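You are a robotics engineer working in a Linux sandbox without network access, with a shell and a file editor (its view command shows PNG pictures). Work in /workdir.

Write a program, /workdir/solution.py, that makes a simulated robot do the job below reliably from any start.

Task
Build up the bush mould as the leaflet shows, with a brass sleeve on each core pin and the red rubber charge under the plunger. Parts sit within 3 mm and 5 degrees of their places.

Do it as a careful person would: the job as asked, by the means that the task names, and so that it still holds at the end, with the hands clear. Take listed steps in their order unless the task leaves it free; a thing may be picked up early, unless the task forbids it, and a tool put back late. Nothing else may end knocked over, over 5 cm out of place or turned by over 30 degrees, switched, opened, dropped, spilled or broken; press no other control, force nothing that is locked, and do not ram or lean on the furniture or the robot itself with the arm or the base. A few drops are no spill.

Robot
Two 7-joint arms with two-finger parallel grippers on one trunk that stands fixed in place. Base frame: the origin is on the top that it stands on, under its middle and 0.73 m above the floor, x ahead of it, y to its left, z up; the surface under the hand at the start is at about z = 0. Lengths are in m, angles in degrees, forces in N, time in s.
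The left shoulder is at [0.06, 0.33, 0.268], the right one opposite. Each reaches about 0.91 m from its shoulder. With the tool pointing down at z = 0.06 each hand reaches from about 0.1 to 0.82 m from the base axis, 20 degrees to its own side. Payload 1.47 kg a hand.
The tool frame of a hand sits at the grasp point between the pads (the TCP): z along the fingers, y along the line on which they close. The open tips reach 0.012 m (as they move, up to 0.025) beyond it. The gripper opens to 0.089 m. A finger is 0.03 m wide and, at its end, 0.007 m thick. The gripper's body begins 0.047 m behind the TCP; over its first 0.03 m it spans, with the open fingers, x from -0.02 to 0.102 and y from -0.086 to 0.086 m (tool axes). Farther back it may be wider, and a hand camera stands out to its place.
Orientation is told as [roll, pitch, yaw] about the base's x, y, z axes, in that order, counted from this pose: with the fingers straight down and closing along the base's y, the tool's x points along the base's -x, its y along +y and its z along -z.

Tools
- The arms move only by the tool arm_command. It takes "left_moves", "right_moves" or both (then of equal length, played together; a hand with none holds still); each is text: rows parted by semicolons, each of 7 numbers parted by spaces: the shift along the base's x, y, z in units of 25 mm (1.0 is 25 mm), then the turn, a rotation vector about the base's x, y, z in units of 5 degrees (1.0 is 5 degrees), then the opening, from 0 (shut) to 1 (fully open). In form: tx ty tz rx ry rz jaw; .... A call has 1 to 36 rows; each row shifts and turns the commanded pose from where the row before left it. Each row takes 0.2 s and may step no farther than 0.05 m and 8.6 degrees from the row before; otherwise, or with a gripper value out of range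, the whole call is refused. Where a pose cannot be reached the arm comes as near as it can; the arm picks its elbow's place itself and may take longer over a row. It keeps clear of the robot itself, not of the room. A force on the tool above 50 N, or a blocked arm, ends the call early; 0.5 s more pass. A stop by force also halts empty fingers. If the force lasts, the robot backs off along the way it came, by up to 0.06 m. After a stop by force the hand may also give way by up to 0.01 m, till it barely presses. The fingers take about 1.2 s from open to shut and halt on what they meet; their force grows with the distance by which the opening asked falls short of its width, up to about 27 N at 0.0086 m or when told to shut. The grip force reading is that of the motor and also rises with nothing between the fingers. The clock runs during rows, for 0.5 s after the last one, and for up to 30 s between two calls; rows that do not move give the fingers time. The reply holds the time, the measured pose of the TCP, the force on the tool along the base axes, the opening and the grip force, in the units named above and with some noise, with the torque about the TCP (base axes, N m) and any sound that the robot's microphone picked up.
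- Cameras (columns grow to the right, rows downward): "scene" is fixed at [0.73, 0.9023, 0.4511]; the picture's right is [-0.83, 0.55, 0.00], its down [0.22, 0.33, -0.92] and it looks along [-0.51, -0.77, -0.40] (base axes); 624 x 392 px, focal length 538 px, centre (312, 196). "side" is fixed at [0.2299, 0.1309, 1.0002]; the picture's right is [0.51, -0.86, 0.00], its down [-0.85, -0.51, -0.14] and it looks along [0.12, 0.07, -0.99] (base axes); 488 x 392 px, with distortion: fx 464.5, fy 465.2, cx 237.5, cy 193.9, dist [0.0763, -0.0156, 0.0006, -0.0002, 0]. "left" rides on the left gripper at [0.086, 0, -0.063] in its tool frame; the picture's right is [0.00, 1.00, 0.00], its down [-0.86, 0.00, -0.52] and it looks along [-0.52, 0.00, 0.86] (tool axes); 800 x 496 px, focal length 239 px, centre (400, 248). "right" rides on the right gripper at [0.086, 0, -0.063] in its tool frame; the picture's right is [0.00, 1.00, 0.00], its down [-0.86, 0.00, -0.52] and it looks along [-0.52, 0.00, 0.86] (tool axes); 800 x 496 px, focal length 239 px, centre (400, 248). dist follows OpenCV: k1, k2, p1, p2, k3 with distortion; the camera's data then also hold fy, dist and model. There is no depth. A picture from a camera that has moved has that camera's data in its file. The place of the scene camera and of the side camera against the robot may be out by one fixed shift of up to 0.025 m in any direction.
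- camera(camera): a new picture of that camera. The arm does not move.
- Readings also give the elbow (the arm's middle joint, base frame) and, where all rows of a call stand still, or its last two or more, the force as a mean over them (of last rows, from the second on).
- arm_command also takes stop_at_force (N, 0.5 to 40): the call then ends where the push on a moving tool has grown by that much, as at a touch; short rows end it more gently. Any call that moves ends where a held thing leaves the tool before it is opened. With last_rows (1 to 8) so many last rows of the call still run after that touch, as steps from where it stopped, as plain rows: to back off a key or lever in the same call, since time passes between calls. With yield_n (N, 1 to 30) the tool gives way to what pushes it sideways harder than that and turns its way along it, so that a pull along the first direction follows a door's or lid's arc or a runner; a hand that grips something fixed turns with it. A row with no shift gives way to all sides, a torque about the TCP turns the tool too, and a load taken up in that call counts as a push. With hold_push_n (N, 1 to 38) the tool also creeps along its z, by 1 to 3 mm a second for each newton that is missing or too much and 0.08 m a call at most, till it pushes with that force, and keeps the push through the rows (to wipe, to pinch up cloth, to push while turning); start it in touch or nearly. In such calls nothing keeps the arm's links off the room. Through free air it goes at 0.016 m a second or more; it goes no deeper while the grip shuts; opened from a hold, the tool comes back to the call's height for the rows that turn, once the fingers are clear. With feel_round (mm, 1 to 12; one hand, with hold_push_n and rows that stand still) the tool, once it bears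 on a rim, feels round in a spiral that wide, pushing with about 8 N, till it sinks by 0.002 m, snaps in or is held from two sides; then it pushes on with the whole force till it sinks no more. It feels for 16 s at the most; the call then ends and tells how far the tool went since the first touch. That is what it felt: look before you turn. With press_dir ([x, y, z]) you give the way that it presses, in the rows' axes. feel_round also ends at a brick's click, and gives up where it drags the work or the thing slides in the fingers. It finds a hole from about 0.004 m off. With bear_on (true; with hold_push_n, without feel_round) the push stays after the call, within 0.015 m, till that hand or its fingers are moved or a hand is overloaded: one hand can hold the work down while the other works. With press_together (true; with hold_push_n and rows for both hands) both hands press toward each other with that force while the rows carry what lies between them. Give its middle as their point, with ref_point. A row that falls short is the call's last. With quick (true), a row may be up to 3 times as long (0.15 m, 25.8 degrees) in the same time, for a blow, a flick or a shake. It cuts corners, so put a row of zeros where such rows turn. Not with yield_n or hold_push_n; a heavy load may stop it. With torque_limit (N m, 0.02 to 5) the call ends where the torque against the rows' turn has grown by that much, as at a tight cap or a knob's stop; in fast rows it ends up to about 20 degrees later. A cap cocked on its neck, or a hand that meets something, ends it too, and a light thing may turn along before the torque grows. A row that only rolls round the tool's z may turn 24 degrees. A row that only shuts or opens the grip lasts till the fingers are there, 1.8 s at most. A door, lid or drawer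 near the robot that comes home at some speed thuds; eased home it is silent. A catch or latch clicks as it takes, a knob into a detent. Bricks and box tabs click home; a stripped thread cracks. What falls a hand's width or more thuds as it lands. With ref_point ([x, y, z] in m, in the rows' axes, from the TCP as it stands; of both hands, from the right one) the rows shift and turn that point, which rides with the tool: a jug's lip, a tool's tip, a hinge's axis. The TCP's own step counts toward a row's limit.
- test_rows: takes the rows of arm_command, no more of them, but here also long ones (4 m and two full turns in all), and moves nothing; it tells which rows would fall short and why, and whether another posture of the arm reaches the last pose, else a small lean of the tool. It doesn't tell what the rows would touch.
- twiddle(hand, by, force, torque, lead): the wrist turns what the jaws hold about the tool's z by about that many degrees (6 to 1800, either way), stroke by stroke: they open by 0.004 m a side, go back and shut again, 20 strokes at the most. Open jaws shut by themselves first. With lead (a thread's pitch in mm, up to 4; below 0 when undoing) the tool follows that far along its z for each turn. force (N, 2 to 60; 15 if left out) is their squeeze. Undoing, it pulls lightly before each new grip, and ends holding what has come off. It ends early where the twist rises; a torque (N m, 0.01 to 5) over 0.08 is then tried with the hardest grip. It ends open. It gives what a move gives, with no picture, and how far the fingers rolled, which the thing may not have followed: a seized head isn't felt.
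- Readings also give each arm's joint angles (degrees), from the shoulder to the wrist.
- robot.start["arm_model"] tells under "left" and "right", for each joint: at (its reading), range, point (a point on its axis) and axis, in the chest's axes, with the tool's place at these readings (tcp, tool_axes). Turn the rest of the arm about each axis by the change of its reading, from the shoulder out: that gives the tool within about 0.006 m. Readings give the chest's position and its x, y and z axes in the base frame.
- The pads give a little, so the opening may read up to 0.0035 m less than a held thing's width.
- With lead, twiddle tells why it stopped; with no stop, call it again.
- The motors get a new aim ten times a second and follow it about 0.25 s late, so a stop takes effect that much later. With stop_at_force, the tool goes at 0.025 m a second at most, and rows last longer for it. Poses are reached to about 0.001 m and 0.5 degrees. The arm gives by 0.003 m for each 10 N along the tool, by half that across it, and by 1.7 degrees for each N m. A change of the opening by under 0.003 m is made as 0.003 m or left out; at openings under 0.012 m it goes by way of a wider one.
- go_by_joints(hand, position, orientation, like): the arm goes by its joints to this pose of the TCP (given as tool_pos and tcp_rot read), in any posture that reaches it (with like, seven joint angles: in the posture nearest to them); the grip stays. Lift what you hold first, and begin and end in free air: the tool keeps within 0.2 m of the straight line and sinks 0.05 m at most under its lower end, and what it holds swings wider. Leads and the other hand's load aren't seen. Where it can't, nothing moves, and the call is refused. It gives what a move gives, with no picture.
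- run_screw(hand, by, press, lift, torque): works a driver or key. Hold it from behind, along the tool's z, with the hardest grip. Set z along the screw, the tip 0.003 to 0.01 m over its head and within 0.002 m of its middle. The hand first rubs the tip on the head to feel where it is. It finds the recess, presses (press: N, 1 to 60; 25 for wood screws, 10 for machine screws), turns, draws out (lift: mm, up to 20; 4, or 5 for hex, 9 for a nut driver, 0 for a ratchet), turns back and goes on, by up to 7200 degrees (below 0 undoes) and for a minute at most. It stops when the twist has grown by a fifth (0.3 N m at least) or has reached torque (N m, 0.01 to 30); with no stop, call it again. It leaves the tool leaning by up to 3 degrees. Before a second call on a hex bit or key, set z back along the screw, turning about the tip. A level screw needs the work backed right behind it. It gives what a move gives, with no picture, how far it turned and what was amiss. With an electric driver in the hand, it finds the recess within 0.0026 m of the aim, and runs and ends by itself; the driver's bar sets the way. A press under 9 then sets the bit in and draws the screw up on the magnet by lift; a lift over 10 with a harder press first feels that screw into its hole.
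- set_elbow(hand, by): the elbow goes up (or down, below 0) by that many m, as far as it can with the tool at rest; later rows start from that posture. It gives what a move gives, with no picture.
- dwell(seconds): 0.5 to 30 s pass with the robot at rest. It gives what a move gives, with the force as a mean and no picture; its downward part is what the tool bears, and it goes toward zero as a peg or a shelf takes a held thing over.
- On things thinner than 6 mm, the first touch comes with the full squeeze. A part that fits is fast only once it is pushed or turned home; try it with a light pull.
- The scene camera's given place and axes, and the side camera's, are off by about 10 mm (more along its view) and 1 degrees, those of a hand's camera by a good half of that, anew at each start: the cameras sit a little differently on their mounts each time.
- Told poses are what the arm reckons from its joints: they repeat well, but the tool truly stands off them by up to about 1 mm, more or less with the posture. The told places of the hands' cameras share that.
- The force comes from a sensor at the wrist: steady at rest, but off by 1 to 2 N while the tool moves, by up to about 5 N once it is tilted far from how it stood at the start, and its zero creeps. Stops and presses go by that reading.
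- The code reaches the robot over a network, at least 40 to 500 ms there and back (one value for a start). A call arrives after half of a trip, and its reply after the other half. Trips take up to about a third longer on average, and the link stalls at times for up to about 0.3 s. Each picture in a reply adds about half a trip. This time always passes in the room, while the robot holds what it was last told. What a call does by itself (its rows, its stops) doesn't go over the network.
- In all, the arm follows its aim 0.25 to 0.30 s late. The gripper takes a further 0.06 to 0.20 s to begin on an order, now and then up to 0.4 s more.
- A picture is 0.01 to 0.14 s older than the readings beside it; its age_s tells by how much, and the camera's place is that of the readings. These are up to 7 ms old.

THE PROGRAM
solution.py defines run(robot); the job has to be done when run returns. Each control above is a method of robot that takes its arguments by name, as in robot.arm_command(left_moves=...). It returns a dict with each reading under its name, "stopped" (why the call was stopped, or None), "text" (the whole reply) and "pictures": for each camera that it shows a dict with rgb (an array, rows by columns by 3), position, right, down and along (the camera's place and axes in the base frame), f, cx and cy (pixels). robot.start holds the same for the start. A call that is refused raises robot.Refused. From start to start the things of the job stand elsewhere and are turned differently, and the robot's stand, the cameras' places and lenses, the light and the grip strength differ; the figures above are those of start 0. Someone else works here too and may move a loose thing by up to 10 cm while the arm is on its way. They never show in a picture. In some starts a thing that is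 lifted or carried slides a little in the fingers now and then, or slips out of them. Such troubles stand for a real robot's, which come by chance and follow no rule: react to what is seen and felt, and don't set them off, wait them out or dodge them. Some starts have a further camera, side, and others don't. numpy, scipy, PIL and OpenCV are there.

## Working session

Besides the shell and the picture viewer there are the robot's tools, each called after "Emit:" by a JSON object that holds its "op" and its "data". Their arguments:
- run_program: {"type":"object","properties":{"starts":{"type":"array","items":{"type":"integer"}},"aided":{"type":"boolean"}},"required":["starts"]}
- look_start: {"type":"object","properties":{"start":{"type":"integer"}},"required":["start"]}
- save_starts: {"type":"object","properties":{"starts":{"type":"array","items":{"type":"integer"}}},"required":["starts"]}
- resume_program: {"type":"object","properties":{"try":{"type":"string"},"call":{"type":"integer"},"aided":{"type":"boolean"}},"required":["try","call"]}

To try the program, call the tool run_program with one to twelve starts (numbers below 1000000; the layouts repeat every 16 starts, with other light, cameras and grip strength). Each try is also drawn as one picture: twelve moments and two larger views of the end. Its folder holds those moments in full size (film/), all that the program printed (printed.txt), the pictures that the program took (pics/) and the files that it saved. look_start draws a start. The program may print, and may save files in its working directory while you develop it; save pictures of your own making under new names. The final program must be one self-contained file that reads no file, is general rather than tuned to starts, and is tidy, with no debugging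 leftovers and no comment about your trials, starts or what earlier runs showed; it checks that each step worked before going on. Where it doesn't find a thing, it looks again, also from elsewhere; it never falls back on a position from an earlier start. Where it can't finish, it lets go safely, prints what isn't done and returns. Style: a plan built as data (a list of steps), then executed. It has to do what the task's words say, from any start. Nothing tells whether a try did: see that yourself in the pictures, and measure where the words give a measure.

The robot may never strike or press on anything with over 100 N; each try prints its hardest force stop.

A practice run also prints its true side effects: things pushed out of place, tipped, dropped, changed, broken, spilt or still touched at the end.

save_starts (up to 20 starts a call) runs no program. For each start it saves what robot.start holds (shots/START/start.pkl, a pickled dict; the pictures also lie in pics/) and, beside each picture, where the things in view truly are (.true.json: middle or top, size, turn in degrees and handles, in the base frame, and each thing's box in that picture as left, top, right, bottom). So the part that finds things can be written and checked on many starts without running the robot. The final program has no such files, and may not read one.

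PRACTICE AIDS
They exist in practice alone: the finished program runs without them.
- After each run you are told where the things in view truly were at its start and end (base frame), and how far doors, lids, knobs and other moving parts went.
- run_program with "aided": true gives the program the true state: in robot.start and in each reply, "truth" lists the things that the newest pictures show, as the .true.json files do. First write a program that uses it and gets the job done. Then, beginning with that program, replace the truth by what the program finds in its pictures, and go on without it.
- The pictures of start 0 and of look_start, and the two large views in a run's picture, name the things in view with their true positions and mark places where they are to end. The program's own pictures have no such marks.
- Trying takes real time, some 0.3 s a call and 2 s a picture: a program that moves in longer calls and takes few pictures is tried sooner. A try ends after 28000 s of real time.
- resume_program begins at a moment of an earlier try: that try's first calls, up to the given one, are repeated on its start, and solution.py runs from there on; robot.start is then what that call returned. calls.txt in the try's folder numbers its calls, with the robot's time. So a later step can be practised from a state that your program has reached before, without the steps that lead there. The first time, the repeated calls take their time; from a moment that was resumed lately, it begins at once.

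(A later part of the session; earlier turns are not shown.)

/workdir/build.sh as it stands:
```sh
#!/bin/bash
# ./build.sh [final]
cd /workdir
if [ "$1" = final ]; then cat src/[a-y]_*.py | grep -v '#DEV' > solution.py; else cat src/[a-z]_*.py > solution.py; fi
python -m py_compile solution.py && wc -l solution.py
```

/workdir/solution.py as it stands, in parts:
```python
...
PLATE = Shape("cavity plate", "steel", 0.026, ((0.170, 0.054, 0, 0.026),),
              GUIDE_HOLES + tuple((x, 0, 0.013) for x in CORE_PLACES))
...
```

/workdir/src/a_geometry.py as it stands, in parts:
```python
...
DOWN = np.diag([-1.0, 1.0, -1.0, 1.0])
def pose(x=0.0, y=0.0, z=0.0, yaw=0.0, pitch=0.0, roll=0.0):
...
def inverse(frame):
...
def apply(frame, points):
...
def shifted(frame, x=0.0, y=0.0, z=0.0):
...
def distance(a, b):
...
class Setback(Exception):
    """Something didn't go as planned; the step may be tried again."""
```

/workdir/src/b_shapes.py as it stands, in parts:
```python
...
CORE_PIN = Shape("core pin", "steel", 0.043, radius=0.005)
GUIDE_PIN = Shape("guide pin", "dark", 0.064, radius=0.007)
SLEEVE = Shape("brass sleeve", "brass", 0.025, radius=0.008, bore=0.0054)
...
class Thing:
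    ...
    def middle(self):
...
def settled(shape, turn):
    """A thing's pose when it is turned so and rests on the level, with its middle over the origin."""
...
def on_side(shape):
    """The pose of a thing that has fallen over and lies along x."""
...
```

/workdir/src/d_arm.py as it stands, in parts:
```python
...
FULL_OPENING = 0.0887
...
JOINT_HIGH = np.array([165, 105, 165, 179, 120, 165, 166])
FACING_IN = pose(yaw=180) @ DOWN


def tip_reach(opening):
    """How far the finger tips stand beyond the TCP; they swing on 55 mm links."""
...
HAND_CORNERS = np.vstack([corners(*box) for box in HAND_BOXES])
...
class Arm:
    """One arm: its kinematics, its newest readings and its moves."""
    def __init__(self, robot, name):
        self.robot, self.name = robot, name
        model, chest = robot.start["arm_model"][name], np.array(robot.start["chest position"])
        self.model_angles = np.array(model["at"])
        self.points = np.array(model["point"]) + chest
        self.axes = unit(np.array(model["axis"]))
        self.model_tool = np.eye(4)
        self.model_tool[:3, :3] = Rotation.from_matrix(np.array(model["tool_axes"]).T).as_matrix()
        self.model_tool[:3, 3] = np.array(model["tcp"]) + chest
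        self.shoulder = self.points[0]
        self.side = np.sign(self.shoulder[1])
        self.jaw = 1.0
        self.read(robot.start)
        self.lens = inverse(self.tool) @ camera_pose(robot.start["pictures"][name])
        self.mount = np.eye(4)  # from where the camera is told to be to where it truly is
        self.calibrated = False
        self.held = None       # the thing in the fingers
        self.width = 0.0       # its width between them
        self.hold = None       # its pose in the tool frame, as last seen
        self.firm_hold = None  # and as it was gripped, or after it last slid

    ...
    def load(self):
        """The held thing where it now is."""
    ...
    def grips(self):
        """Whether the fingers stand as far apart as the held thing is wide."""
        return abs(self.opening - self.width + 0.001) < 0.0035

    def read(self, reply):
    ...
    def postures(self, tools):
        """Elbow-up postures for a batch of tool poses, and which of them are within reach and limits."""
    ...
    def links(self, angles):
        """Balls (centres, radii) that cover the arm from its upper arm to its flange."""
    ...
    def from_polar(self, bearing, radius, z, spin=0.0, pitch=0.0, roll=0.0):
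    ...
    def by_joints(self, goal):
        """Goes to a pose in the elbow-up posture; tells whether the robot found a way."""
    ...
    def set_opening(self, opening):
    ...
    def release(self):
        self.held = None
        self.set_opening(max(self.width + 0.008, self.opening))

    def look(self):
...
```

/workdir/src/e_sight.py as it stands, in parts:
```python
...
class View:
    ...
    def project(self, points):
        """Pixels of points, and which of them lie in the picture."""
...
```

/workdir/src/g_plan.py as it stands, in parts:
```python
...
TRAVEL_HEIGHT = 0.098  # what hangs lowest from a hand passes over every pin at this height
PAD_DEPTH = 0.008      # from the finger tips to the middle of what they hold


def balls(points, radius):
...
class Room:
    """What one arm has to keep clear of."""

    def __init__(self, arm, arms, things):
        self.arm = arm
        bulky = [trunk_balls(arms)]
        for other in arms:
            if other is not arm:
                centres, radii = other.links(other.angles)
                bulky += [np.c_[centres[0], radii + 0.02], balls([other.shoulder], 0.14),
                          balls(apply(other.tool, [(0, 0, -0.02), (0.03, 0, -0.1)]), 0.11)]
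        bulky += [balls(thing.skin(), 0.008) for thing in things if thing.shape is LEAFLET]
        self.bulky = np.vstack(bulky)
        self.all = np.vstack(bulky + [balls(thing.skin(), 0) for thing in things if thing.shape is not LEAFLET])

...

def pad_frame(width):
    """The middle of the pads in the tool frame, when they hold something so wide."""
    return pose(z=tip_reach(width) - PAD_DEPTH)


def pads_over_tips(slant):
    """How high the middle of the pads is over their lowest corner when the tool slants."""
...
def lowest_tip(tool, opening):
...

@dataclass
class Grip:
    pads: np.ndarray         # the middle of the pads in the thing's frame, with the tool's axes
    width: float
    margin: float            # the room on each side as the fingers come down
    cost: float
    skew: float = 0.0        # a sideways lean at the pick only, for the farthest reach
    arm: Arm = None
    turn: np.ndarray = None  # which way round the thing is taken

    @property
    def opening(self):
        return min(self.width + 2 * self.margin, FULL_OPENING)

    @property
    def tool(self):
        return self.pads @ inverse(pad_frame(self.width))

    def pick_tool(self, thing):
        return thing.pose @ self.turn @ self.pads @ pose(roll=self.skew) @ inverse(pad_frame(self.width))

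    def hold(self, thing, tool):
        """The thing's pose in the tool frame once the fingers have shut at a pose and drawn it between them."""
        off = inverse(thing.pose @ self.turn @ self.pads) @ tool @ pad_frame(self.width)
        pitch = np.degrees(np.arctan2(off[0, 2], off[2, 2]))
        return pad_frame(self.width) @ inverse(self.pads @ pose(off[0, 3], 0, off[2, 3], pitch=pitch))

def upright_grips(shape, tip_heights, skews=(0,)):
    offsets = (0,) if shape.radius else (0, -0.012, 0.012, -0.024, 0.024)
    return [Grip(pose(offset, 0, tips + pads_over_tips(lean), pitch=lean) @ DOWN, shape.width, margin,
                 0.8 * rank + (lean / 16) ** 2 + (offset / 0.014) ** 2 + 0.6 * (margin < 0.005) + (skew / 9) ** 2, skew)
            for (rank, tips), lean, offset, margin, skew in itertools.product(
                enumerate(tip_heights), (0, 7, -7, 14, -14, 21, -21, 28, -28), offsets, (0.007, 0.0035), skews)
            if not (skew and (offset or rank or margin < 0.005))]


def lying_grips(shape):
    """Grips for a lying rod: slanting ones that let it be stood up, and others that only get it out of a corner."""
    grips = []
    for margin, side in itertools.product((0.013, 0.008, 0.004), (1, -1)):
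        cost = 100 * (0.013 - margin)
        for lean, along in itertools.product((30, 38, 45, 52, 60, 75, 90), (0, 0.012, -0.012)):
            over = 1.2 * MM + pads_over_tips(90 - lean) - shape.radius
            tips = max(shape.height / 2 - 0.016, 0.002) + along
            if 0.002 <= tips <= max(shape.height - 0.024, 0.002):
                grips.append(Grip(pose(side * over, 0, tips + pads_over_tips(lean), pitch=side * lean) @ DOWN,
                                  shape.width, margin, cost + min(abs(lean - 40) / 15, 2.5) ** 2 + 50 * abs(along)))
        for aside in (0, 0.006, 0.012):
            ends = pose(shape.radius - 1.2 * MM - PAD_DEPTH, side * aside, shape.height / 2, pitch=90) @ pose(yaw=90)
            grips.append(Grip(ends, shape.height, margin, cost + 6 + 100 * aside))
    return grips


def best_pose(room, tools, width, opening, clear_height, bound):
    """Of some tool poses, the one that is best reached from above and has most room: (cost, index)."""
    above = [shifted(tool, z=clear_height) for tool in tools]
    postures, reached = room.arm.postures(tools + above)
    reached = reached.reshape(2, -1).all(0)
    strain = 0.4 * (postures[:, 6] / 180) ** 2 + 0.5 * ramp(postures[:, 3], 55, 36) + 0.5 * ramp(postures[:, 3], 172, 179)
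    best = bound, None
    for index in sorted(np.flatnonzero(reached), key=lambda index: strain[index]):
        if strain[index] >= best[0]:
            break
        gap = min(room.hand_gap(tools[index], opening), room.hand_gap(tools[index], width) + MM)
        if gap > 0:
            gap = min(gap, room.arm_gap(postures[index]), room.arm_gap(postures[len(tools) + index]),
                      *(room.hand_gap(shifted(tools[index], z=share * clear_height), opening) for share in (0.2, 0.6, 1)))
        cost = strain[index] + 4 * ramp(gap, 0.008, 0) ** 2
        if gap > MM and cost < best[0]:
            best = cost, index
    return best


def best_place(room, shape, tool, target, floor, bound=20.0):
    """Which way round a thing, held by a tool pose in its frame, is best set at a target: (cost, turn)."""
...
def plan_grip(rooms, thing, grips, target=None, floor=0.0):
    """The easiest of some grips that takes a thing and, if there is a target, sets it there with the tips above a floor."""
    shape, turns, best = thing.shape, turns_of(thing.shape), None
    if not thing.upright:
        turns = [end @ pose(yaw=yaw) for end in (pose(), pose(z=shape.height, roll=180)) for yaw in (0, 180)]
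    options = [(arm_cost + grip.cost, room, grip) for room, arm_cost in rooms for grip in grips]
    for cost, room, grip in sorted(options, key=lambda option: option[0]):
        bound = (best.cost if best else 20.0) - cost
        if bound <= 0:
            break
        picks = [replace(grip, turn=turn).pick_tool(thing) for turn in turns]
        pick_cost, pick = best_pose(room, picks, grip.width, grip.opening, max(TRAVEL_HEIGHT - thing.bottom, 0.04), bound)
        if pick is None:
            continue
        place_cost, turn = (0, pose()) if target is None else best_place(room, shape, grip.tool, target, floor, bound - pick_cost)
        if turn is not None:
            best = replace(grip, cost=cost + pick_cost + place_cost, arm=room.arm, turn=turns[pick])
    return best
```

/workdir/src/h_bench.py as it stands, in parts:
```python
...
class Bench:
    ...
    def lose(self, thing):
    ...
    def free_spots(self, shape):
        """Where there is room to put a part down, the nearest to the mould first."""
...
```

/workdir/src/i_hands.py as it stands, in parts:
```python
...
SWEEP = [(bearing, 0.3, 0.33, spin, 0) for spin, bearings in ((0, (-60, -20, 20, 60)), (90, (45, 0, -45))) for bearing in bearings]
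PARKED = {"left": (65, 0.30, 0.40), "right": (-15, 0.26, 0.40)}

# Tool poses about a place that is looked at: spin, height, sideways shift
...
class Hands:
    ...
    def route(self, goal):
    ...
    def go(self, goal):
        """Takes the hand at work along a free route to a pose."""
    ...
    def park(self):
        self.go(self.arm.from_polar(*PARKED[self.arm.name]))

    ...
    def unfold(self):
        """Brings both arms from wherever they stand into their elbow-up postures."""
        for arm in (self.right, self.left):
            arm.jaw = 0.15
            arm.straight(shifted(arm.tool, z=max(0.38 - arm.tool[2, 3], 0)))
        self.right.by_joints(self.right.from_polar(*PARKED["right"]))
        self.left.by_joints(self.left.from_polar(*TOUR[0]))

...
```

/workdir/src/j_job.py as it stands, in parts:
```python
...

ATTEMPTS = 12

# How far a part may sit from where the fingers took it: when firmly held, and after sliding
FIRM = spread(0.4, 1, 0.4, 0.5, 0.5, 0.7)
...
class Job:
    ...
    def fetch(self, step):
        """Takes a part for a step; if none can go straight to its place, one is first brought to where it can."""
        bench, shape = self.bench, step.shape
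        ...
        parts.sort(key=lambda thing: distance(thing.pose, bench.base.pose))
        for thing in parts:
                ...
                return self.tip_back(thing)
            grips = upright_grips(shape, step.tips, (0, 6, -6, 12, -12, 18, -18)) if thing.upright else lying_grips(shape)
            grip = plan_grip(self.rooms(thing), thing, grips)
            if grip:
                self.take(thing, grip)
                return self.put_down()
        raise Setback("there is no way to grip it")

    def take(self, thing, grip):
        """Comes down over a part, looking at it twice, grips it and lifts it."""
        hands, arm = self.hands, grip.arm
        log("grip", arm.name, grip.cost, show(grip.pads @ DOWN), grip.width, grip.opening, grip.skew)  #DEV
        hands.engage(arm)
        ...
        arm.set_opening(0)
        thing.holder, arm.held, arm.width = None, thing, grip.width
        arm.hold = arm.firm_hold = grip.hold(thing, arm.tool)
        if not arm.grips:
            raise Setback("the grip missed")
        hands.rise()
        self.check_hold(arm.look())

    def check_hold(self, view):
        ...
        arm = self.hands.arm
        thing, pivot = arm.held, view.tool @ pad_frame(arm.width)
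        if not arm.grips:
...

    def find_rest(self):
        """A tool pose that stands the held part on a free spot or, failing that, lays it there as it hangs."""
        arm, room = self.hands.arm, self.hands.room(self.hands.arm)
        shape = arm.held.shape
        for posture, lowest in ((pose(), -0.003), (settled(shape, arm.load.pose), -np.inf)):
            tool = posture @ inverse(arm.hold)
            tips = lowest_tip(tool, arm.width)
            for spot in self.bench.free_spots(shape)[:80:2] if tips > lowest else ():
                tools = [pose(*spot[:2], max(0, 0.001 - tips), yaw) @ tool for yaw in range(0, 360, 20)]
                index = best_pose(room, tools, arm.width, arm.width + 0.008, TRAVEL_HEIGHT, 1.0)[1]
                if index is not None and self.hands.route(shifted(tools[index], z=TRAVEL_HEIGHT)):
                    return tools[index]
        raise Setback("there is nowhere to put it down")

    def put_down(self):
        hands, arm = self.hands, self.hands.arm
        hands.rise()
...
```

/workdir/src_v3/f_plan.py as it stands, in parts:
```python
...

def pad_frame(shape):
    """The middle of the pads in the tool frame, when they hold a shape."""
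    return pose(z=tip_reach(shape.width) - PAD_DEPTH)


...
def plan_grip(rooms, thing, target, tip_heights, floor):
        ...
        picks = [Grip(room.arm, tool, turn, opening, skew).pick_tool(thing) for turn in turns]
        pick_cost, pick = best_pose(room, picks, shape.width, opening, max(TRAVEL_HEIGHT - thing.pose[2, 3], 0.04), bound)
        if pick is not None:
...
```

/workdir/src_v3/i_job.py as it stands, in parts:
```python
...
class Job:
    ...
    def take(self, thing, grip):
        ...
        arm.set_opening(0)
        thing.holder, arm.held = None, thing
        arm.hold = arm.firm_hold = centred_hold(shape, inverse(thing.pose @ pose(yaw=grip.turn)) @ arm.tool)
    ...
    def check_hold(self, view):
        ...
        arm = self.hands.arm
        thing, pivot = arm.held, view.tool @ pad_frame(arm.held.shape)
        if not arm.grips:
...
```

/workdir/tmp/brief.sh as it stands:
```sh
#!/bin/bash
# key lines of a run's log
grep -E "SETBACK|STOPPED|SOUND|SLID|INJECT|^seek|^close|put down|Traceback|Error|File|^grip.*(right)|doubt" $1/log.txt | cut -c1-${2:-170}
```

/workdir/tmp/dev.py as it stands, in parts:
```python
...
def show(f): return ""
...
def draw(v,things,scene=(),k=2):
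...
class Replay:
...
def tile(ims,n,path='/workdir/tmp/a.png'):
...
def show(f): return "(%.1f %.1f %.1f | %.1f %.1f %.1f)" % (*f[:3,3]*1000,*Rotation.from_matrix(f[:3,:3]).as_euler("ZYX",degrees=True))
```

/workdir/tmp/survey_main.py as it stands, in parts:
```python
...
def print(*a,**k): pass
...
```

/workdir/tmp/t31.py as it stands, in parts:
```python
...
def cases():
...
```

```bash
cd /workdir && for s in 2 4; do echo "-- $s"; tmp/brief.sh runs/012_start$s; done; grep -v "^    " runs/012_start2/log.txt | grep -n -A22 "^close" | head -60 | cut -c1-170
```

```text
-- 2
INJECTED DROP core pin
SETBACK dropped for the test
seek core pin [394, 159, 23]l 0.73*0.48 [285, 284, 5]l 0.50*0.38 [377, 167, 25]uS 0.29*0.60
close core pin [393, 159, 23]l 0.69*0.52 [377, 167, 22]u 0.32*0.60 [239, 380, 31]uS 0.25*0.60
STOPPED stopped in row 3 (left hand): it sank and bears again, or is held from two sides; the commanded pose is now the measured one
STOPPED stopped in row 3 (left hand): it sank and bears again, or is held from two sides; the commanded pose is now the measured one
grip right 5.42 (-12.5 0.0 33.8 | 0.0 -45.0 0.0) 0.01 0.018000000000000002 0.0
put down (340.6 440.4 1.9 | 120.2 0.2 0.0)
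grip right 3.28 (0.0 0.0 41.1 | 0.0 28.0 0.0) 0.01 0.024 0
   doubt core pin 0.65 (341.5 439.8 -0.0 | 120.2 0.0 0.0)
grip right 1.04 (0.0 0.0 17.0 | 0.0 0.0 0.0) 0.016 0.03 0
SOUND ['heard: thud']
INJECTED DROP brass sleeve
SETBACK dropped for the test
seek brass sleeve [345, 193, 8]l 0.80*0.67 [347, 195, 12]u 0.39*0.62 [291, 336, 44]u 0.20*0.60
close brass sleeve [345, 193, 8]l 0.82*0.62 [350, 190, 12]u 0.40*0.62 [291, 336, 44]u 0.23*0.60
grip right 1.06 (0.0 0.0 17.0 | 0.0 0.0 0.0) 0.016 0.03 0
grip right 1.26 (0.0 0.0 18.8 | 0.0 7.0 0.0) 0.016 0.03 0
grip right 2.02 (-7.6 0.0 19.0 | 0.0 -60.0 0.0) 0.016 0.041999999999999996 0.0
   doubt brass sleeve 0.64 (351.2 182.4 8.0 | 117.3 90.0 0.0)
hold SLID px 4.3 (0.11, '(-0.0 -0.0 -0.0 | -0.0 -0.0 0.0)') (0.72, '(-2.0 0.1 -1.1 | 0.0 -0.6 -0.0)')
put down (322.7 452.0 7.8 | -138.1 89.2 -34.8)
seek brass sleeve [322, 442, 8]l 0.81*0.62 [321, 437, 12]u 0.46*0.58 [519, 446, 34]l 0.33*0.33
close brass sleeve [322, 442, 8]l 0.83*0.61 [319, 438, 12]u 0.41*0.62 [240, 381, 40]uS 0.07*0.60
grip right 1.78 (-7.6 0.0 19.0 | 0.0 -60.0 0.0) 0.016 0.041999999999999996 0.0
put down (323.2 452.6 7.8 | -14.7 89.7 89.0)
seek brass sleeve [321, 441, 8]l 0.82*0.61 [320, 437, 12]u 0.44*0.62 [492, 381, 34]l 0.44*0.26
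close brass sleeve [322, 441, 8]l 0.84*0.62 [320, 436, 12]u 0.41*0.61 [240, 381, 40]uS 0.07*0.60
grip right 1.78 (-7.6 0.0 19.0 | 0.0 -60.0 0.0) 0.016 0.041999999999999996 0.0
STOPPED stopped in row 10 (right hand): the held thing left the tool; the commanded pose is now the measured one
SETBACK the hand was stopped on its way up
seek brass sleeve [371, 420, 8]l 0.79*0.69 [367, 416, 12]u 0.42*0.66 [519, 452, 34]l 0.34*0.32
close brass sleeve [371, 420, 8]l 0.82*0.61 [371, 415, 12]u 0.37*0.58 [240, 381, 40]uS 0.15*0.60
SETBACK there is no way to grip it
-- 4
INJECTED DROP core pin
SETBACK dropped for the test
seek core pin [342, 157, 23]l 0.65*0.43 [324, 158, 26]uS 0.29*0.60 [308, 137, 5]l 0.47*0.36
close core pin [340, 164, 23]l 0.63*0.40 [324, 158, 26]uS 0.33*0.60 [289, 271, 35]u 0.25*0.60
STOPPED stopped in row 3 (left hand): it sank and bears again, or is held from two sides; the commanded pose is now the measured one
put down (260.0 379.9 -0.6 | 119.9 -0.0 0.1)
INJECTED DROP brass sleeve
SETBACK dropped for the test
seek brass sleeve [462, 413, 8]l 0.80*0.58 [457, 414, 12]u 0.44*0.64 [255, 270, 41]uS 0.36*0.60
close brass sleeve [463, 413, 8]l 0.81*0.56 [462, 412, 12]u 0.48*0.69 [255, 270, 41]uS 0.27*0.60
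SETBACK there is no way to grip it
36:close core pin [393, 159, 23]l 0.69*0.52 [377, 167, 22]u 0.32*0.60 [239, 380, 31]uS 0.25*0.60
37-grip left 0.19 (0.0 0.0 36.8 | 0.0 -7.0 0.0) 0.01 0.024 0
38-seen pin block 0.78 (353.9 125.0 -0.0 | -146.6 0.0 0.0) moved 0.5
39-seen pin block 0.79 (353.4 125.3 -0.0 | -146.7 0.0 0.0) moved 0.6
40-at pick (-0.2 -0.1 -0.7 | 0.3 -0.2 0.1)
41-seen pin block 0.79 (353.5 125.3 -0.0 | -146.6 0.0 0.0) moved 0.1
42-hold  px 1.0 (0.59, '(-0.1 1.3 -0.1 | 0.1 -0.1 -0.3)') (0.85, '(0.1 1.3 -1.1 | 0.0 0.5 -0.4)')
43-   true-est [0.9, 0.3, -1.0] tilt true 1 est 0.3
44-hold  px 1.3 (0.54, '(-0.1 1.2 -0.1 | 0.0 -0.1 -0.2)') (0.82, '(-0.4 1.3 -0.8 | 0.0 0.7 -0.3)')
45-   true-est [0.3, 0.1, -0.5] tilt true 0 est 0.5
46-seen base 0.87 (264.6 358.0 0.0 | 138.7 0.0 0.0) moved 0.4
47-hold  px 1.1 (0.45, '(-0.0 1.1 -0.0 | 0.0 -0.0 -0.2)') (0.71, '(-0.1 1.2 -1.0 | 0.0 1.2 -0.2)')
48-   true-est [0.2, -0.1, -0.8] tilt true 0 est 0.5
49-seen base 0.86 (264.2 357.8 0.0 | 138.7 0.0 0.0) moved 0.5
50-at mouth (-0.0 -0.4 -0.2 | -0.1 0.2 0.0)
51-underside at 8 0.0279
52-underside at 8 0.0144
53-STOPPED stopped in row 3 (left hand): it sank and bears again, or is held from two sides; the commanded pose is now the measured one
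54-underside at None 0.0094
55-seen base 0.85 (263.8 358.1 0.0 | 138.8 0.0 0.0) moved 0.6
56-before release (0.5 1.7 -0.6 | 45.1 -0.1 0.7)
57-seen base 0.86 (264.1 358.3 0.0 | 138.8 0.0 0.0) moved 0.4
58-in socket core pin (-0.1 0.1 1.3 | 0.0 -0.1 -0.1) 0.66
--
141:close brass sleeve [345, 193, 8]l 0.82*0.62 [350, 190, 12]u 0.40*0.62 [291, 336, 44]u 0.23*0.60
142-grip right 1.06 (0.0 0.0 17.0 | 0.0 0.0 0.0) 0.016 0.03 0
143-seen brass sleeve 0.86 (265.2 33.2 0.0 | -0.0 0.0 0.0) moved 0.9
144-seen brass sleeve 0.85 (264.7 32.9 0.0 | -0.0 0.0 0.0) moved 0.6
145-at pick (-0.1 -0.3 0.8 | -0.3 0.0 -0.1)
146-seen brass sleeve 0.82 (264.6 32.4 0.0 | -0.0 0.0 0.0) moved 0.6
147-hold  px 2.2 (0.44, '(-0.0 -0.2 -0.0 | 0.0 0.0 0.0)') (0.8, '(-0.9 0.2 -0.6 | 0.0 -0.6 -0.0)')
148-   true-est [-0.4, -0.3, -0.7] tilt true 0 est 0.3
149-hold  px 2.3 (0.49, '(-0.0 -0.2 -0.0 | -0.0 0.0 0.0)') (0.77, '(-1.1 0.2 -0.4 | 0.0 -0.5 0.0)')
150-   true-est [0.9, -0.6, -0.5] tilt true 0 est 0.3
151-seen base 0.80 (265.5 357.9 -0.0 | 138.8 0.0 0.0) moved 0.8
152-hold  px 2.3 (0.45, '(-0.0 -0.2 -0.0 | 0.0 0.0 0.0)') (0.78, '(-1.0 0.2 -0.5 | 0.0 -0.5 -0.0)')
153-   true-est [1.0, -1.0, -0.2] tilt true 0 est 0.3
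154-seen base 0.82 (265.5 357.9 -0.0 | 138.8 0.0 0.0) moved 0.1
155-at mouth (-1.1 -0.4 0.3 | 0.4 -0.1 -0.2)
156-underside at 8 0.0281
157-seen base 0.75 (265.8 357.9 -0.0 | 138.9 0.0 0.0) moved 0.3
158-before release (-0.2 0.6 0.1 | 179.5 -0.1 0.1)
159-seen base 0.82 (265.7 358.0 -0.0 | 138.8 0.0 0.0) moved 0.2
160-in socket brass sleeve (-0.1 -0.4 1.7 | 0.0 0.0 0.1) 0.87
161-==== done: sleeve 1
162-grip right 1.26 (0.0 0.0 18.8 | 0.0 7.0 0.0) 0.016 0.03 0
163-seen brass sleeve 0.87 (429.3 68.1 0.0 | 0.0 0.0 0.0) moved 0.8
--
201:close brass sleeve [322, 442, 8]l 0.83*0.61 [319, 438, 12]u 0.41*0.62 [240, 381, 40]uS 0.07*0.60
202-grip right 1.78 (-7.6 0.0 19.0 | 0.0 -60.0 0.0) 0.016 0.041999999999999996 0.0
203-seen brass sleeve 0.72 (318.2 429.4 8.0 | 76.1 90.0 0.0) moved 0.7
204-seen brass sleeve 0.79 (318.1 429.0 8.0 | 75.8 90.0 0.0) moved 0.4
205-at pick (0.1 -0.3 0.1 | -0.3 0.2 0.3)
206-hold  px 2.2 (0.28, '(0.0 0.1 0.0 | 0.0 -0.0 -0.0)') (0.72, '(-1.2 0.1 -0.3 | -0.0 -0.3 -0.0)')
207-   true-est [-1.4, -1.5, 0.5] tilt true 90 est 90.2
208-hold  px 2.2 (0.27, '(-0.0 0.1 -0.0 | 0.0 -0.0 -0.0)') (0.72, '(-1.2 0.1 -0.3 | -0.0 -0.3 -0.0)')
209-   true-est [-1.2, -1.1, 0.4] tilt true 90 est 90.2
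210-put down (323.2 452.6 7.8 | -14.7 89.7 89.0)
211-seen base 0.81 (265.5 358.4 -0.0 | 138.9 0.0 0.0) moved 0.4
212-in socket brass sleeve (-0.0 -0.1 -3.3 | -0.0 -0.0 0.0) 0.14
```

```bash
cd /workdir && python - <<'E'
p='src/d_arm.py';s=open(p).read()
s=s.replace('''        self.width = 0.0       # its width between them
''','')
s=s.replace('''        """Whether the fingers stand as far apart as the held thing is wide."""
        return abs(self.opening - self.width + 0.001) < 0.0035
''','''        """Whether the held thing keeps the fingers apart."""
        return self.opening > self.held.shape.width - 0.0045
''')
s=s.replace('''        self.set_opening(max(self.width + 0.008, self.opening))
''','''        self.set_opening(self.opening + 0.009)
''')
s=s.replace('''FACING_IN = pose(yaw=180) @ DOWN
''','''FACING_IN = pose(yaw=180) @ DOWN
PARKED = {"left": (65, 0.30, 0.40), "right": (-15, 0.26, 0.40)}  # bearing, radius and height about the shoulder
''')
s=s.replace('''        self.jaw = 1.0
''','''        self.parked = self.from_polar(*PARKED[name])
        self.jaw = 1.0
''')
open(p,'w').write(s)

p='src/g_plan.py';s=open(p).read()
s=s.replace('''    """What one arm has to keep clear of."""''','''    """What one arm has to keep clear of while the other one is parked."""''')
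s=s.replace('''                centres, radii = other.links(other.angles)
''','''                centres, radii = other.links(other.angles if distance(other.tool, other.parked) < 0.02 else other.postures(other.parked)[0])
''')
s=s.replace("balls(apply(other.tool, [","balls(apply(other.parked, [")
s=s.replace('''def pad_frame(width):
    """The middle of the pads in the tool frame, when they hold something so wide."""
    return pose(z=tip_reach(width) - PAD_DEPTH)
''','''def pad_frame(shape):
    """The middle of the pads in the tool frame, when they hold a shape."""
    return pose(z=tip_reach(shape.width) - PAD_DEPTH)
''')
a=s.index('@dataclass\nclass Grip');b=s.index('def upright_grips')
s=s[:a]+'''@dataclass
class Grip:
    pads: np.ndarray         # the middle of the pads in the thing's frame, with the tool's axes
    span: float              # how wide the thing is between the fingers
    margin: float            # the room on each side of it as they come down
    cost: float
    skew: float = 0.0        # a sideways lean at the pick only, for the farthest reach
    arm: Arm = None
    turn: np.ndarray = None  # which way round the thing is taken

    @property
    def opening(self):
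        return min(self.span + 2 * self.margin, FULL_OPENING)

    def pick_tool(self, thing):
        return thing.pose @ self.turn @ self.pads @ pose(roll=self.skew) @ inverse(pad_frame(thing.shape))

    def hold(self, thing, tool):
        """The thing's pose in the tool frame once the fingers have shut at a pose and drawn it between them."""
        off = inverse(thing.pose @ self.turn @ self.pads) @ tool @ pad_frame(thing.shape)
        pitch = np.degrees(np.arctan2(off[0, 2], off[2, 2]))
        return pad_frame(thing.shape) @ inverse(self.pads @ pose(off[0, 3], 0, off[2, 3], pitch=pitch))


'''+s[b:]
a=s.index('def lying_grips');b=s.index('def best_pose')
s=s[:a]+'''def lying_grips(shape):
    """Slanting grips by the pads' corners, which let a lying rod be stood up."""
    grips = []
    for margin, side, lean, along in itertools.product((0.013, 0.008, 0.004), (1, -1), (30, 38, 45, 52), (0, 0.012, -0.012)):
        over = GRAZING + pads_over_tips(90 - lean) - shape.radius
        tips = max(shape.height / 2 - 0.016, 0.002) + along
        if 0.002 <= tips <= max(shape.height - 0.024, 0.002):
            grips.append(Grip(pose(side * over, 0, tips + pads_over_tips(lean), pitch=side * lean) @ DOWN, shape.width,
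                              margin, 100 * (0.013 - margin) + ((lean - 38) / 15) ** 2 + 50 * abs(along)))
    return grips


def scooping_grips(shape):
    """Grips from above at any angle to a lying rod, which only get it out of a corner."""
    grips = []
    for margin, angle, lean, aside in itertools.product((0.008, 0.003), range(0, 180, 15), (0, 15, -15, 30, -30),
                                                        (0, 0.007, -0.007, 0.014, -0.014)):
        across, along = np.abs([np.cos(np.radians(angle)), np.sin(np.radians(angle))])
        if abs(aside + 0.015 * np.sign(lean)) < 0.016:
            pads = pose(shape.radius - GRAZING - pads_over_tips(lean), 0, shape.height / 2, pitch=90)
            grips.append(Grip(pads @ pose(yaw=angle) @ pose(aside, pitch=lean), across * shape.width + along * shape.height,
                              margin, 100 * (0.008 - margin + abs(aside)) + along + 2 * across * along + (lean / 20) ** 2))
    return grips


'''+s[b:]
s=s.replace('''PAD_DEPTH = 0.008      # from the finger tips to the middle of what they hold
''','''PAD_DEPTH = 0.008      # from the finger tips to the middle of what they hold
GRAZING = 0.0012       # how close the tips come to the face that a rod lies on
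''')
s=s.replace("best_pose(room, picks, grip.width,","best_pose(room, picks, shape.width,")
s=s.replace("best_place(room, shape, grip.tool, target","best_place(room, shape, grip.pads @ inverse(pad_frame(shape)), target")
open(p,'w').write(s)

p='src/i_hands.py';s=open(p).read()
s=s.replace('''PARKED = {"left": (65, 0.30, 0.40), "right": (-15, 0.26, 0.40)}
''','')
s=s.replace("self.go(self.arm.from_polar(*PARKED[self.arm.name]))","self.go(self.arm.parked)")
s=s.replace('self.right.by_joints(self.right.from_polar(*PARKED["right"]))','self.right.by_joints(self.right.parked)')
open(p,'w').write(s)

p='src/j_job.py';s=open(p).read()
s=s.replace('''            grips = upright_grips(shape, step.tips, (0, 6, -6, 12, -12, 18, -18)) if thing.upright else lying_grips(shape)
            grip = plan_grip(self.rooms(thing), thing, grips)
            if grip:
                self.take(thing, grip)
                return self.put_down()
''','''            kinds = [upright_grips(shape, step.tips, SKEWS)] if thing.upright else [lying_grips(shape), scooping_grips(shape)]
            for grips in kinds:
                grip = plan_grip(self.rooms(thing), thing, grips)
                if grip:
                    self.take(thing, grip)
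                    return self.put_down()
''')
s=s.replace('''ATTEMPTS = 12
''','''ATTEMPTS = 12
SKEWS = (0, 6, -6, 12, -12, 18, -18)
''')
s=s.replace("grip.width, grip.opening, grip.skew)","round(grip.span, 3), round(grip.opening, 3), grip.skew)")
s=s.replace("thing.holder, arm.held, arm.width = None, thing, grip.width","thing.holder, arm.held = None, thing")
s=s.replace('''        if not arm.grips:
            raise Setback("the grip missed")
''','''        if not arm.grips or arm.opening > grip.span + 0.0025 + slack:
            arm.release()
            self.bench.lose(thing)
            raise Setback("the grip missed")
''')
s=s.replace("pad_frame(arm.width)","pad_frame(arm.held.shape)")
a=s.index('    def find_rest');b=s.index('    def put_down')
s=s[:a]+'''    def find_rest(self):
        """A tool pose that stands the held part on a free spot or, failing that, lays it there as it hangs."""
        arm, room = self.hands.arm, self.hands.room(self.hands.arm)
        shape = arm.held.shape
        spots = [spot for spot in self.bench.free_spots(shape) if 0.25 < np.linalg.norm((spot - arm.shoulder)[:2]) < 0.65]
        for posture, lowest in ((pose(), -0.003), (settled(shape, arm.load.pose), -np.inf)):
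            tool = posture @ inverse(arm.hold)
            tips = lowest_tip(tool, shape.width)
            for spot in spots[::3] if tips > lowest else ():
                tools = [pose(*spot[:2], max(0, 0.001 - tips), yaw) @ tool for yaw in range(0, 360, 20)]
                index = best_pose(room, tools, shape.width, arm.opening + 0.009, TRAVEL_HEIGHT, 1.5)[1]
                if index is not None and self.hands.route(shifted(tools[index], z=TRAVEL_HEIGHT)):
                    return tools[index]
        raise Setback("there is nowhere to put it down")

'''+s[b:]
open(p,'w').write(s)
s=open('tmp/inject.py').read().replace('arm.width + 0.008','arm.opening + 0.009');open('tmp/inject.py','w').write(s)
E
cat > tmp/t33.py <<'E'
exec(open("/workdir/tmp/t31.py").read().rsplit("if __name__",1)[0])
import warnings;warnings.simplefilter('ignore')
st=pickle.load(open('/workdir/shots/0/start.pkl','rb'));rb=types.SimpleNamespace(start=st)
L,Rr=Arm(rb,'left'),Arm(rb,'right')
def test(tag,tt,sc):
    rooms=[(Room(a,(L,Rr),sc),c) for a,c in ((L,0),(Rr,1.2))];t0=time.time()
    g=plan_grip(rooms,tt,lying_grips(tt.shape));k='stand'
    if not g: g=plan_grip(rooms,tt,scooping_grips(tt.shape));k='scoop'
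    print(tag,tt.shape.name,tt.middle,g and (k,g.arm.name,round(float(g.cost),2),round(float(g.opening),3),show(g.pick_tool(tt)@DOWN)),'%.1fs'%(time.time()-t0),flush=True)
    return g
if __name__=='__main__':
  for run,i,n,(x,y),views,sc,old,tt in cases():
    if tt is None or tt.upright or not tt.shape.radius: continue
    test(run[9:]+' '+str(i),tt,sc)
  for run,p in (('012_start2',pose(.369,.42,0,113)),('012_start4',pose(.462,.413,0,77))):
    R=Replay(run);sc=R.get(len(R.meta)-1)[1]
    test(run,Thing(SLEEVE,p@on_side(SLEEVE)),sc)
  # can each standing grip be put down?
  for shape in (SLEEVE,CORE_PIN,GUIDE_PIN):
    print(shape.name,[(int(round(np.degrees(np.arctan2(-g.pads[0,2],-g.pads[2,2])))),int(1000*apply(g.pads@inverse(pad_frame(shape)),HAND_CORNERS)[:,2].min())) for g in lying_grips(shape) if g.margin>.01])
E
python tmp/t33.py
```

```text
2 25 guide pin [0.279 0.224 0.007] ('stand', 'left', 1.47, 0.04, '(278.4 224.0 30.3 | 177.0 -38.0 0.0)') 0.4s
2 32 brass sleeve [0.155 0.29  0.007] ('scoop', 'left', 3.76, 0.042, '(163.2 287.3 29.6 | 162.0 -30.0 0.0)') 2.6s
2 46 brass sleeve [0.233 0.405 0.035] ('stand', 'left', 2.77, 0.042, '(251.4 408.2 55.6 | -170.0 -52.0 0.0)') 0.3s
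2 53 guide pin [-0.081  0.219  0.007] ('scoop', 'left', 0.96, 0.03, '(-85.2 220.5 29.5 | -19.0 -15.0 0.0)') 0.9s
2 67 brass sleeve [0.371 0.454 0.007] ('stand', 'left', 0.33, 0.042, '(386.7 443.8 27.6 | -33.0 52.0 0.0)') 0.0s
4 18 core pin [0.268 0.209 0.005] ('stand', 'left', 1.38, 0.036, '(254.0 189.0 29.6 | -125.0 45.0 0.0)') 0.2s
4 31 brass sleeve [0.33  0.58  0.007] ('stand', 'left', 0.93, 0.042, '(341.1 592.7 29.4 | -131.0 -38.0 0.0)') 0.1s
4 38 core pin [0.33  0.199 0.005] ('scoop', 'left', 2.51, 0.016, '(325.9 204.7 26.4 | 126.0 -0.0 0.0)') 1.4s
4 59 core pin [0.254 0.286 0.033] ('stand', 'left', 2.5, 0.036, '(267.0 286.5 56.5 | -178.0 -52.0 0.0)') 0.5s
6 32 brass sleeve [ 0.689 -0.094  0.007] ('stand', 'left', 0.46, 0.042, '(687.7 -76.1 28.7 | 94.0 45.0 0.0)') 0.1s
6 39 core pin [ 0.526 -0.002  0.005] ('stand', 'right', 3.6, 0.018, '(503.5 7.5 29.6 | 157.0 45.0 0.0)') 0.7s
6 46 brass sleeve [ 0.516 -0.02   0.007] ('scoop', 'left', 1.94, 0.046, '(516.0 -20.0 25.5 | -179.0 -0.0 0.0)') 0.8s
6 53 guide pin [0.508 0.129 0.007] ('stand', 'left', 1.21, 0.022, '(501.8 117.4 28.6 | -118.0 52.0 0.0)') 0.3s
6 60 core pin [0.584 0.066 0.033] ('stand', 'left', 2.78, 0.036, '(575.9 75.4 57.6 | -49.0 -45.0 0.0)') 0.8s
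6 67 brass sleeve [0.295 0.096 0.007] ('scoop', 'left', 0.91, 0.032, '(289.1 99.8 25.5 | 147.0 0.0 0.0)') 0.4s
012_start2 brass sleeve [0.369 0.42  0.008] ('stand', 'left', 0.46, 0.042, '(376.3 402.8 28.6 | -67.0 52.0 0.0)') 0.0s
012_start4 brass sleeve [0.462 0.413 0.008] None 5.6s
brass sleeve [(30, 56), (38, 49), (45, 41), (52, 28), (-30, 25), (-38, 8), (-45, -6), (-52, -21)]
core pin [(30, 59), (30, 71), (38, 52), (38, 64), (45, 44), (45, 56), (52, 32), (52, 44), (-30, 29), (-30, 41), (-38, 12), (-38, 24), (-45, -2), (-45, 9), (-52, -17), (-52, -5)]
guide pin [(30, 70), (30, 82), (30, 58), (38, 63), (38, 75), (38, 51), (45, 55), (45, 67), (45, 43), (52, 42), (52, 54), (52, 30), (-30, 39), (-30, 51), (-30, 27), (-38, 22), (-38, 34), (-38, 10), (-45, 7), (-45, 19), (-45, -4), (-52, -7), (-52, 4), (-52, -19)]
```

```bash
cd /workdir && python - <<'E'
p='src/g_plan.py';s=open(p).read()
s=s.replace("(30, 38, 45, 52), (0, 0.012, -0.012))","(30, 38, 45, 52, 60), (0, 0.012, -0.012))")
s=s.replace('''        if 0.002 <= tips <= max(shape.height - 0.024, 0.002):
            grips.append(Grip(pose(side * over, 0, tips + pads_over_tips(lean), pitch=side * lean) @ DOWN, shape.width,
                              margin, 100 * (0.013 - margin) + ((lean - 38) / 15) ** 2 + 50 * abs(along)))
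''','''        pads = pose(side * over, 0, tips + pads_over_tips(lean), pitch=side * lean) @ DOWN
        hand = apply(pads @ inverse(pad_frame(shape)), HAND_CORNERS)
        if 0.002 <= tips <= max(shape.height - 0.024, 0.002) and hand[:, 2].min() > 0.007:
            grips.append(Grip(pads, shape.width, margin, 100 * (0.013 - margin) + ((lean - 38) / 15) ** 2 + 50 * abs(along)))
''')
open(p,'w').write(s)
E
cat > tmp/t35.py <<'E'
exec(open("/workdir/tmp/t33.py").read().rsplit("if __name__",1)[0])
R=Replay('012_start4');n=len(R.meta);ims=[]
for i in (n-3,n-2,n-1):
    v,sc,h=R.get(i);tt=Thing(SLEEVE,pose(.462,.413,0,77)@on_side(SLEEVE))
    p=(v.project(tt.middle[None])[0][0]*2).astype(int)
    ims.append(cv2.copyMakeBorder(draw(v,[tt]+sc,sc,2),200,200,200,200,0)[p[1]:p[1]+400,p[0]:p[0]+400])
tile(ims,3)
E
python tmp/t35.py
```

```text
Traceback (most recent call last):
  File "/workdir/tmp/t35.py", line 7, in <module>
    tile(ims,3)
    ~~~~^^^^^^^
  File "<string>", line 50, in tile
ValueError: all the input array dimensions except for the concatenation axis must match exactly, but along dimension 0, the array at index 0 has size 371 and the array at index 1 has size 0
```

View /workdir/tmp/a.png

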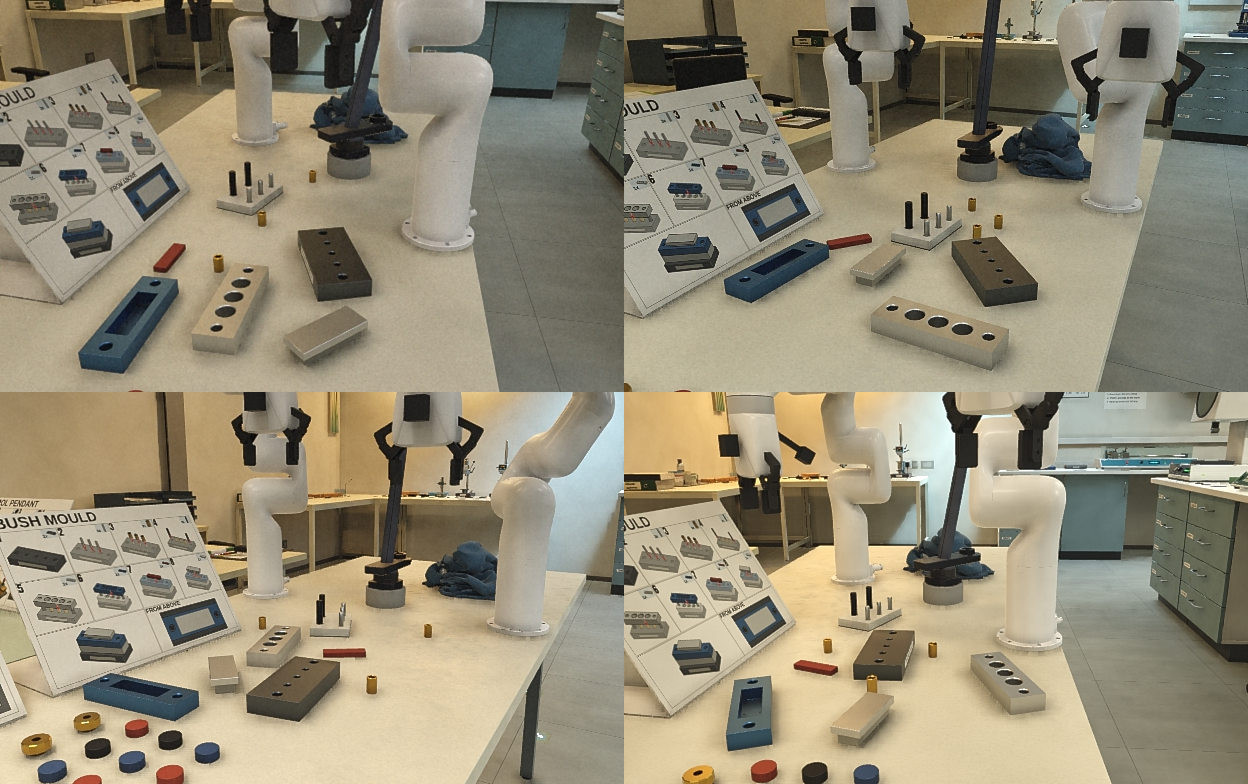

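```bash
cd /workdir && cat > tmp/t35.py <<'E'
exec(open("/workdir/tmp/t33.py").read().rsplit("if __name__",1)[0])
R=Replay('012_start4');sc=R.get(len(R.meta)-1)[1]
tt=next(t for t in sc if not t.upright);sc.remove(tt)
test('x',tt,sc)
rng=np.random.default_rng(0);plate=next(t for t in sc if t.shape is PLATE)
for shape in (SLEEVE,CORE_PIN,GUIDE_PIN):
  for a in (0,20,45,70):
    d=shape.height/2*np.sin(np.radians(a))+shape.radius*np.cos(np.radians(a))
    test(a,Thing(shape,plate.pose@pose(0,-.027-d,0,a)@on_side(shape)),sc)
E
python tmp/t35.py; ./build.sh && (cat tmp/inject.py; echo 'DROPS = {"core pin": 1, "brass sleeve": 1, "guide pin": 1, "plunger": 1}') >> solution.py
```

```text
x brass sleeve [0.463 0.413 0.008] ('scoop', 'left', 2.82, 0.042, '(452.4 422.4 26.5 | 136.6 -0.0 0.0)') 1.7s
0 brass sleeve [0.491 0.338 0.008] ('scoop', 'left', 2.5, 0.041, '(499.2 326.9 26.5 | 125.7 0.0 0.0)') 1.4s
20 brass sleeve [0.493 0.335 0.008] ('scoop', 'left', 2.9, 0.044, '(502.3 324.6 26.5 | 130.7 0.0 0.0)') 1.9s
45 brass sleeve [0.495 0.333 0.008] ('scoop', 'left', 2.58, 0.045, '(498.9 327.3 26.5 | 125.7 0.0 0.0)') 1.4s
70 brass sleeve [0.495 0.333 0.008] ('stand', 'left', 3.73, 0.024, '(499.3 316.8 30.4 | 105.7 -38.0 0.0)') 0.3s
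0 core pin [0.489 0.341 0.005] ('scoop', 'left', 3.07, 0.059, '(500.0 325.7 29.4 | 125.7 -15.0 0.0)') 2.6s
20 core pin [0.493 0.335 0.005] ('scoop', 'left', 2.93, 0.06, '(502.5 324.4 26.4 | 130.7 0.0 0.0)') 2.2s
45 core pin [0.497 0.33  0.005] ('stand', 'left', 2.26, 0.018, '(493.3 305.5 29.6 | -99.3 45.0 0.0)') 0.5s
70 core pin [0.499 0.327 0.005] ('stand', 'left', 0.88, 0.036, '(505.9 302.9 28.5 | -74.3 52.0 -0.0)') 0.1s
0 guide pin [0.49  0.339 0.007] ('scoop', 'left', 2.69, 0.08, '(498.6 327.7 26.5 | 125.7 0.0 0.0)') 2.4s
20 guide pin [0.497 0.331 0.007] ('scoop', 'left', 2.74, 0.081, '(504.0 321.9 29.5 | 130.7 -15.0 0.0)') 2.5s
45 guide pin [0.502 0.322 0.007] ('stand', 'left', 1.17, 0.04, '(498.4 298.2 29.7 | -99.3 45.0 0.0)') 0.2s
70 guide pin [0.505 0.318 0.007] ('stand', 'left', 0.29, 0.04, '(508.8 305.8 28.6 | -74.3 52.0 -0.0)') 0.1s
1867 solution.py
```

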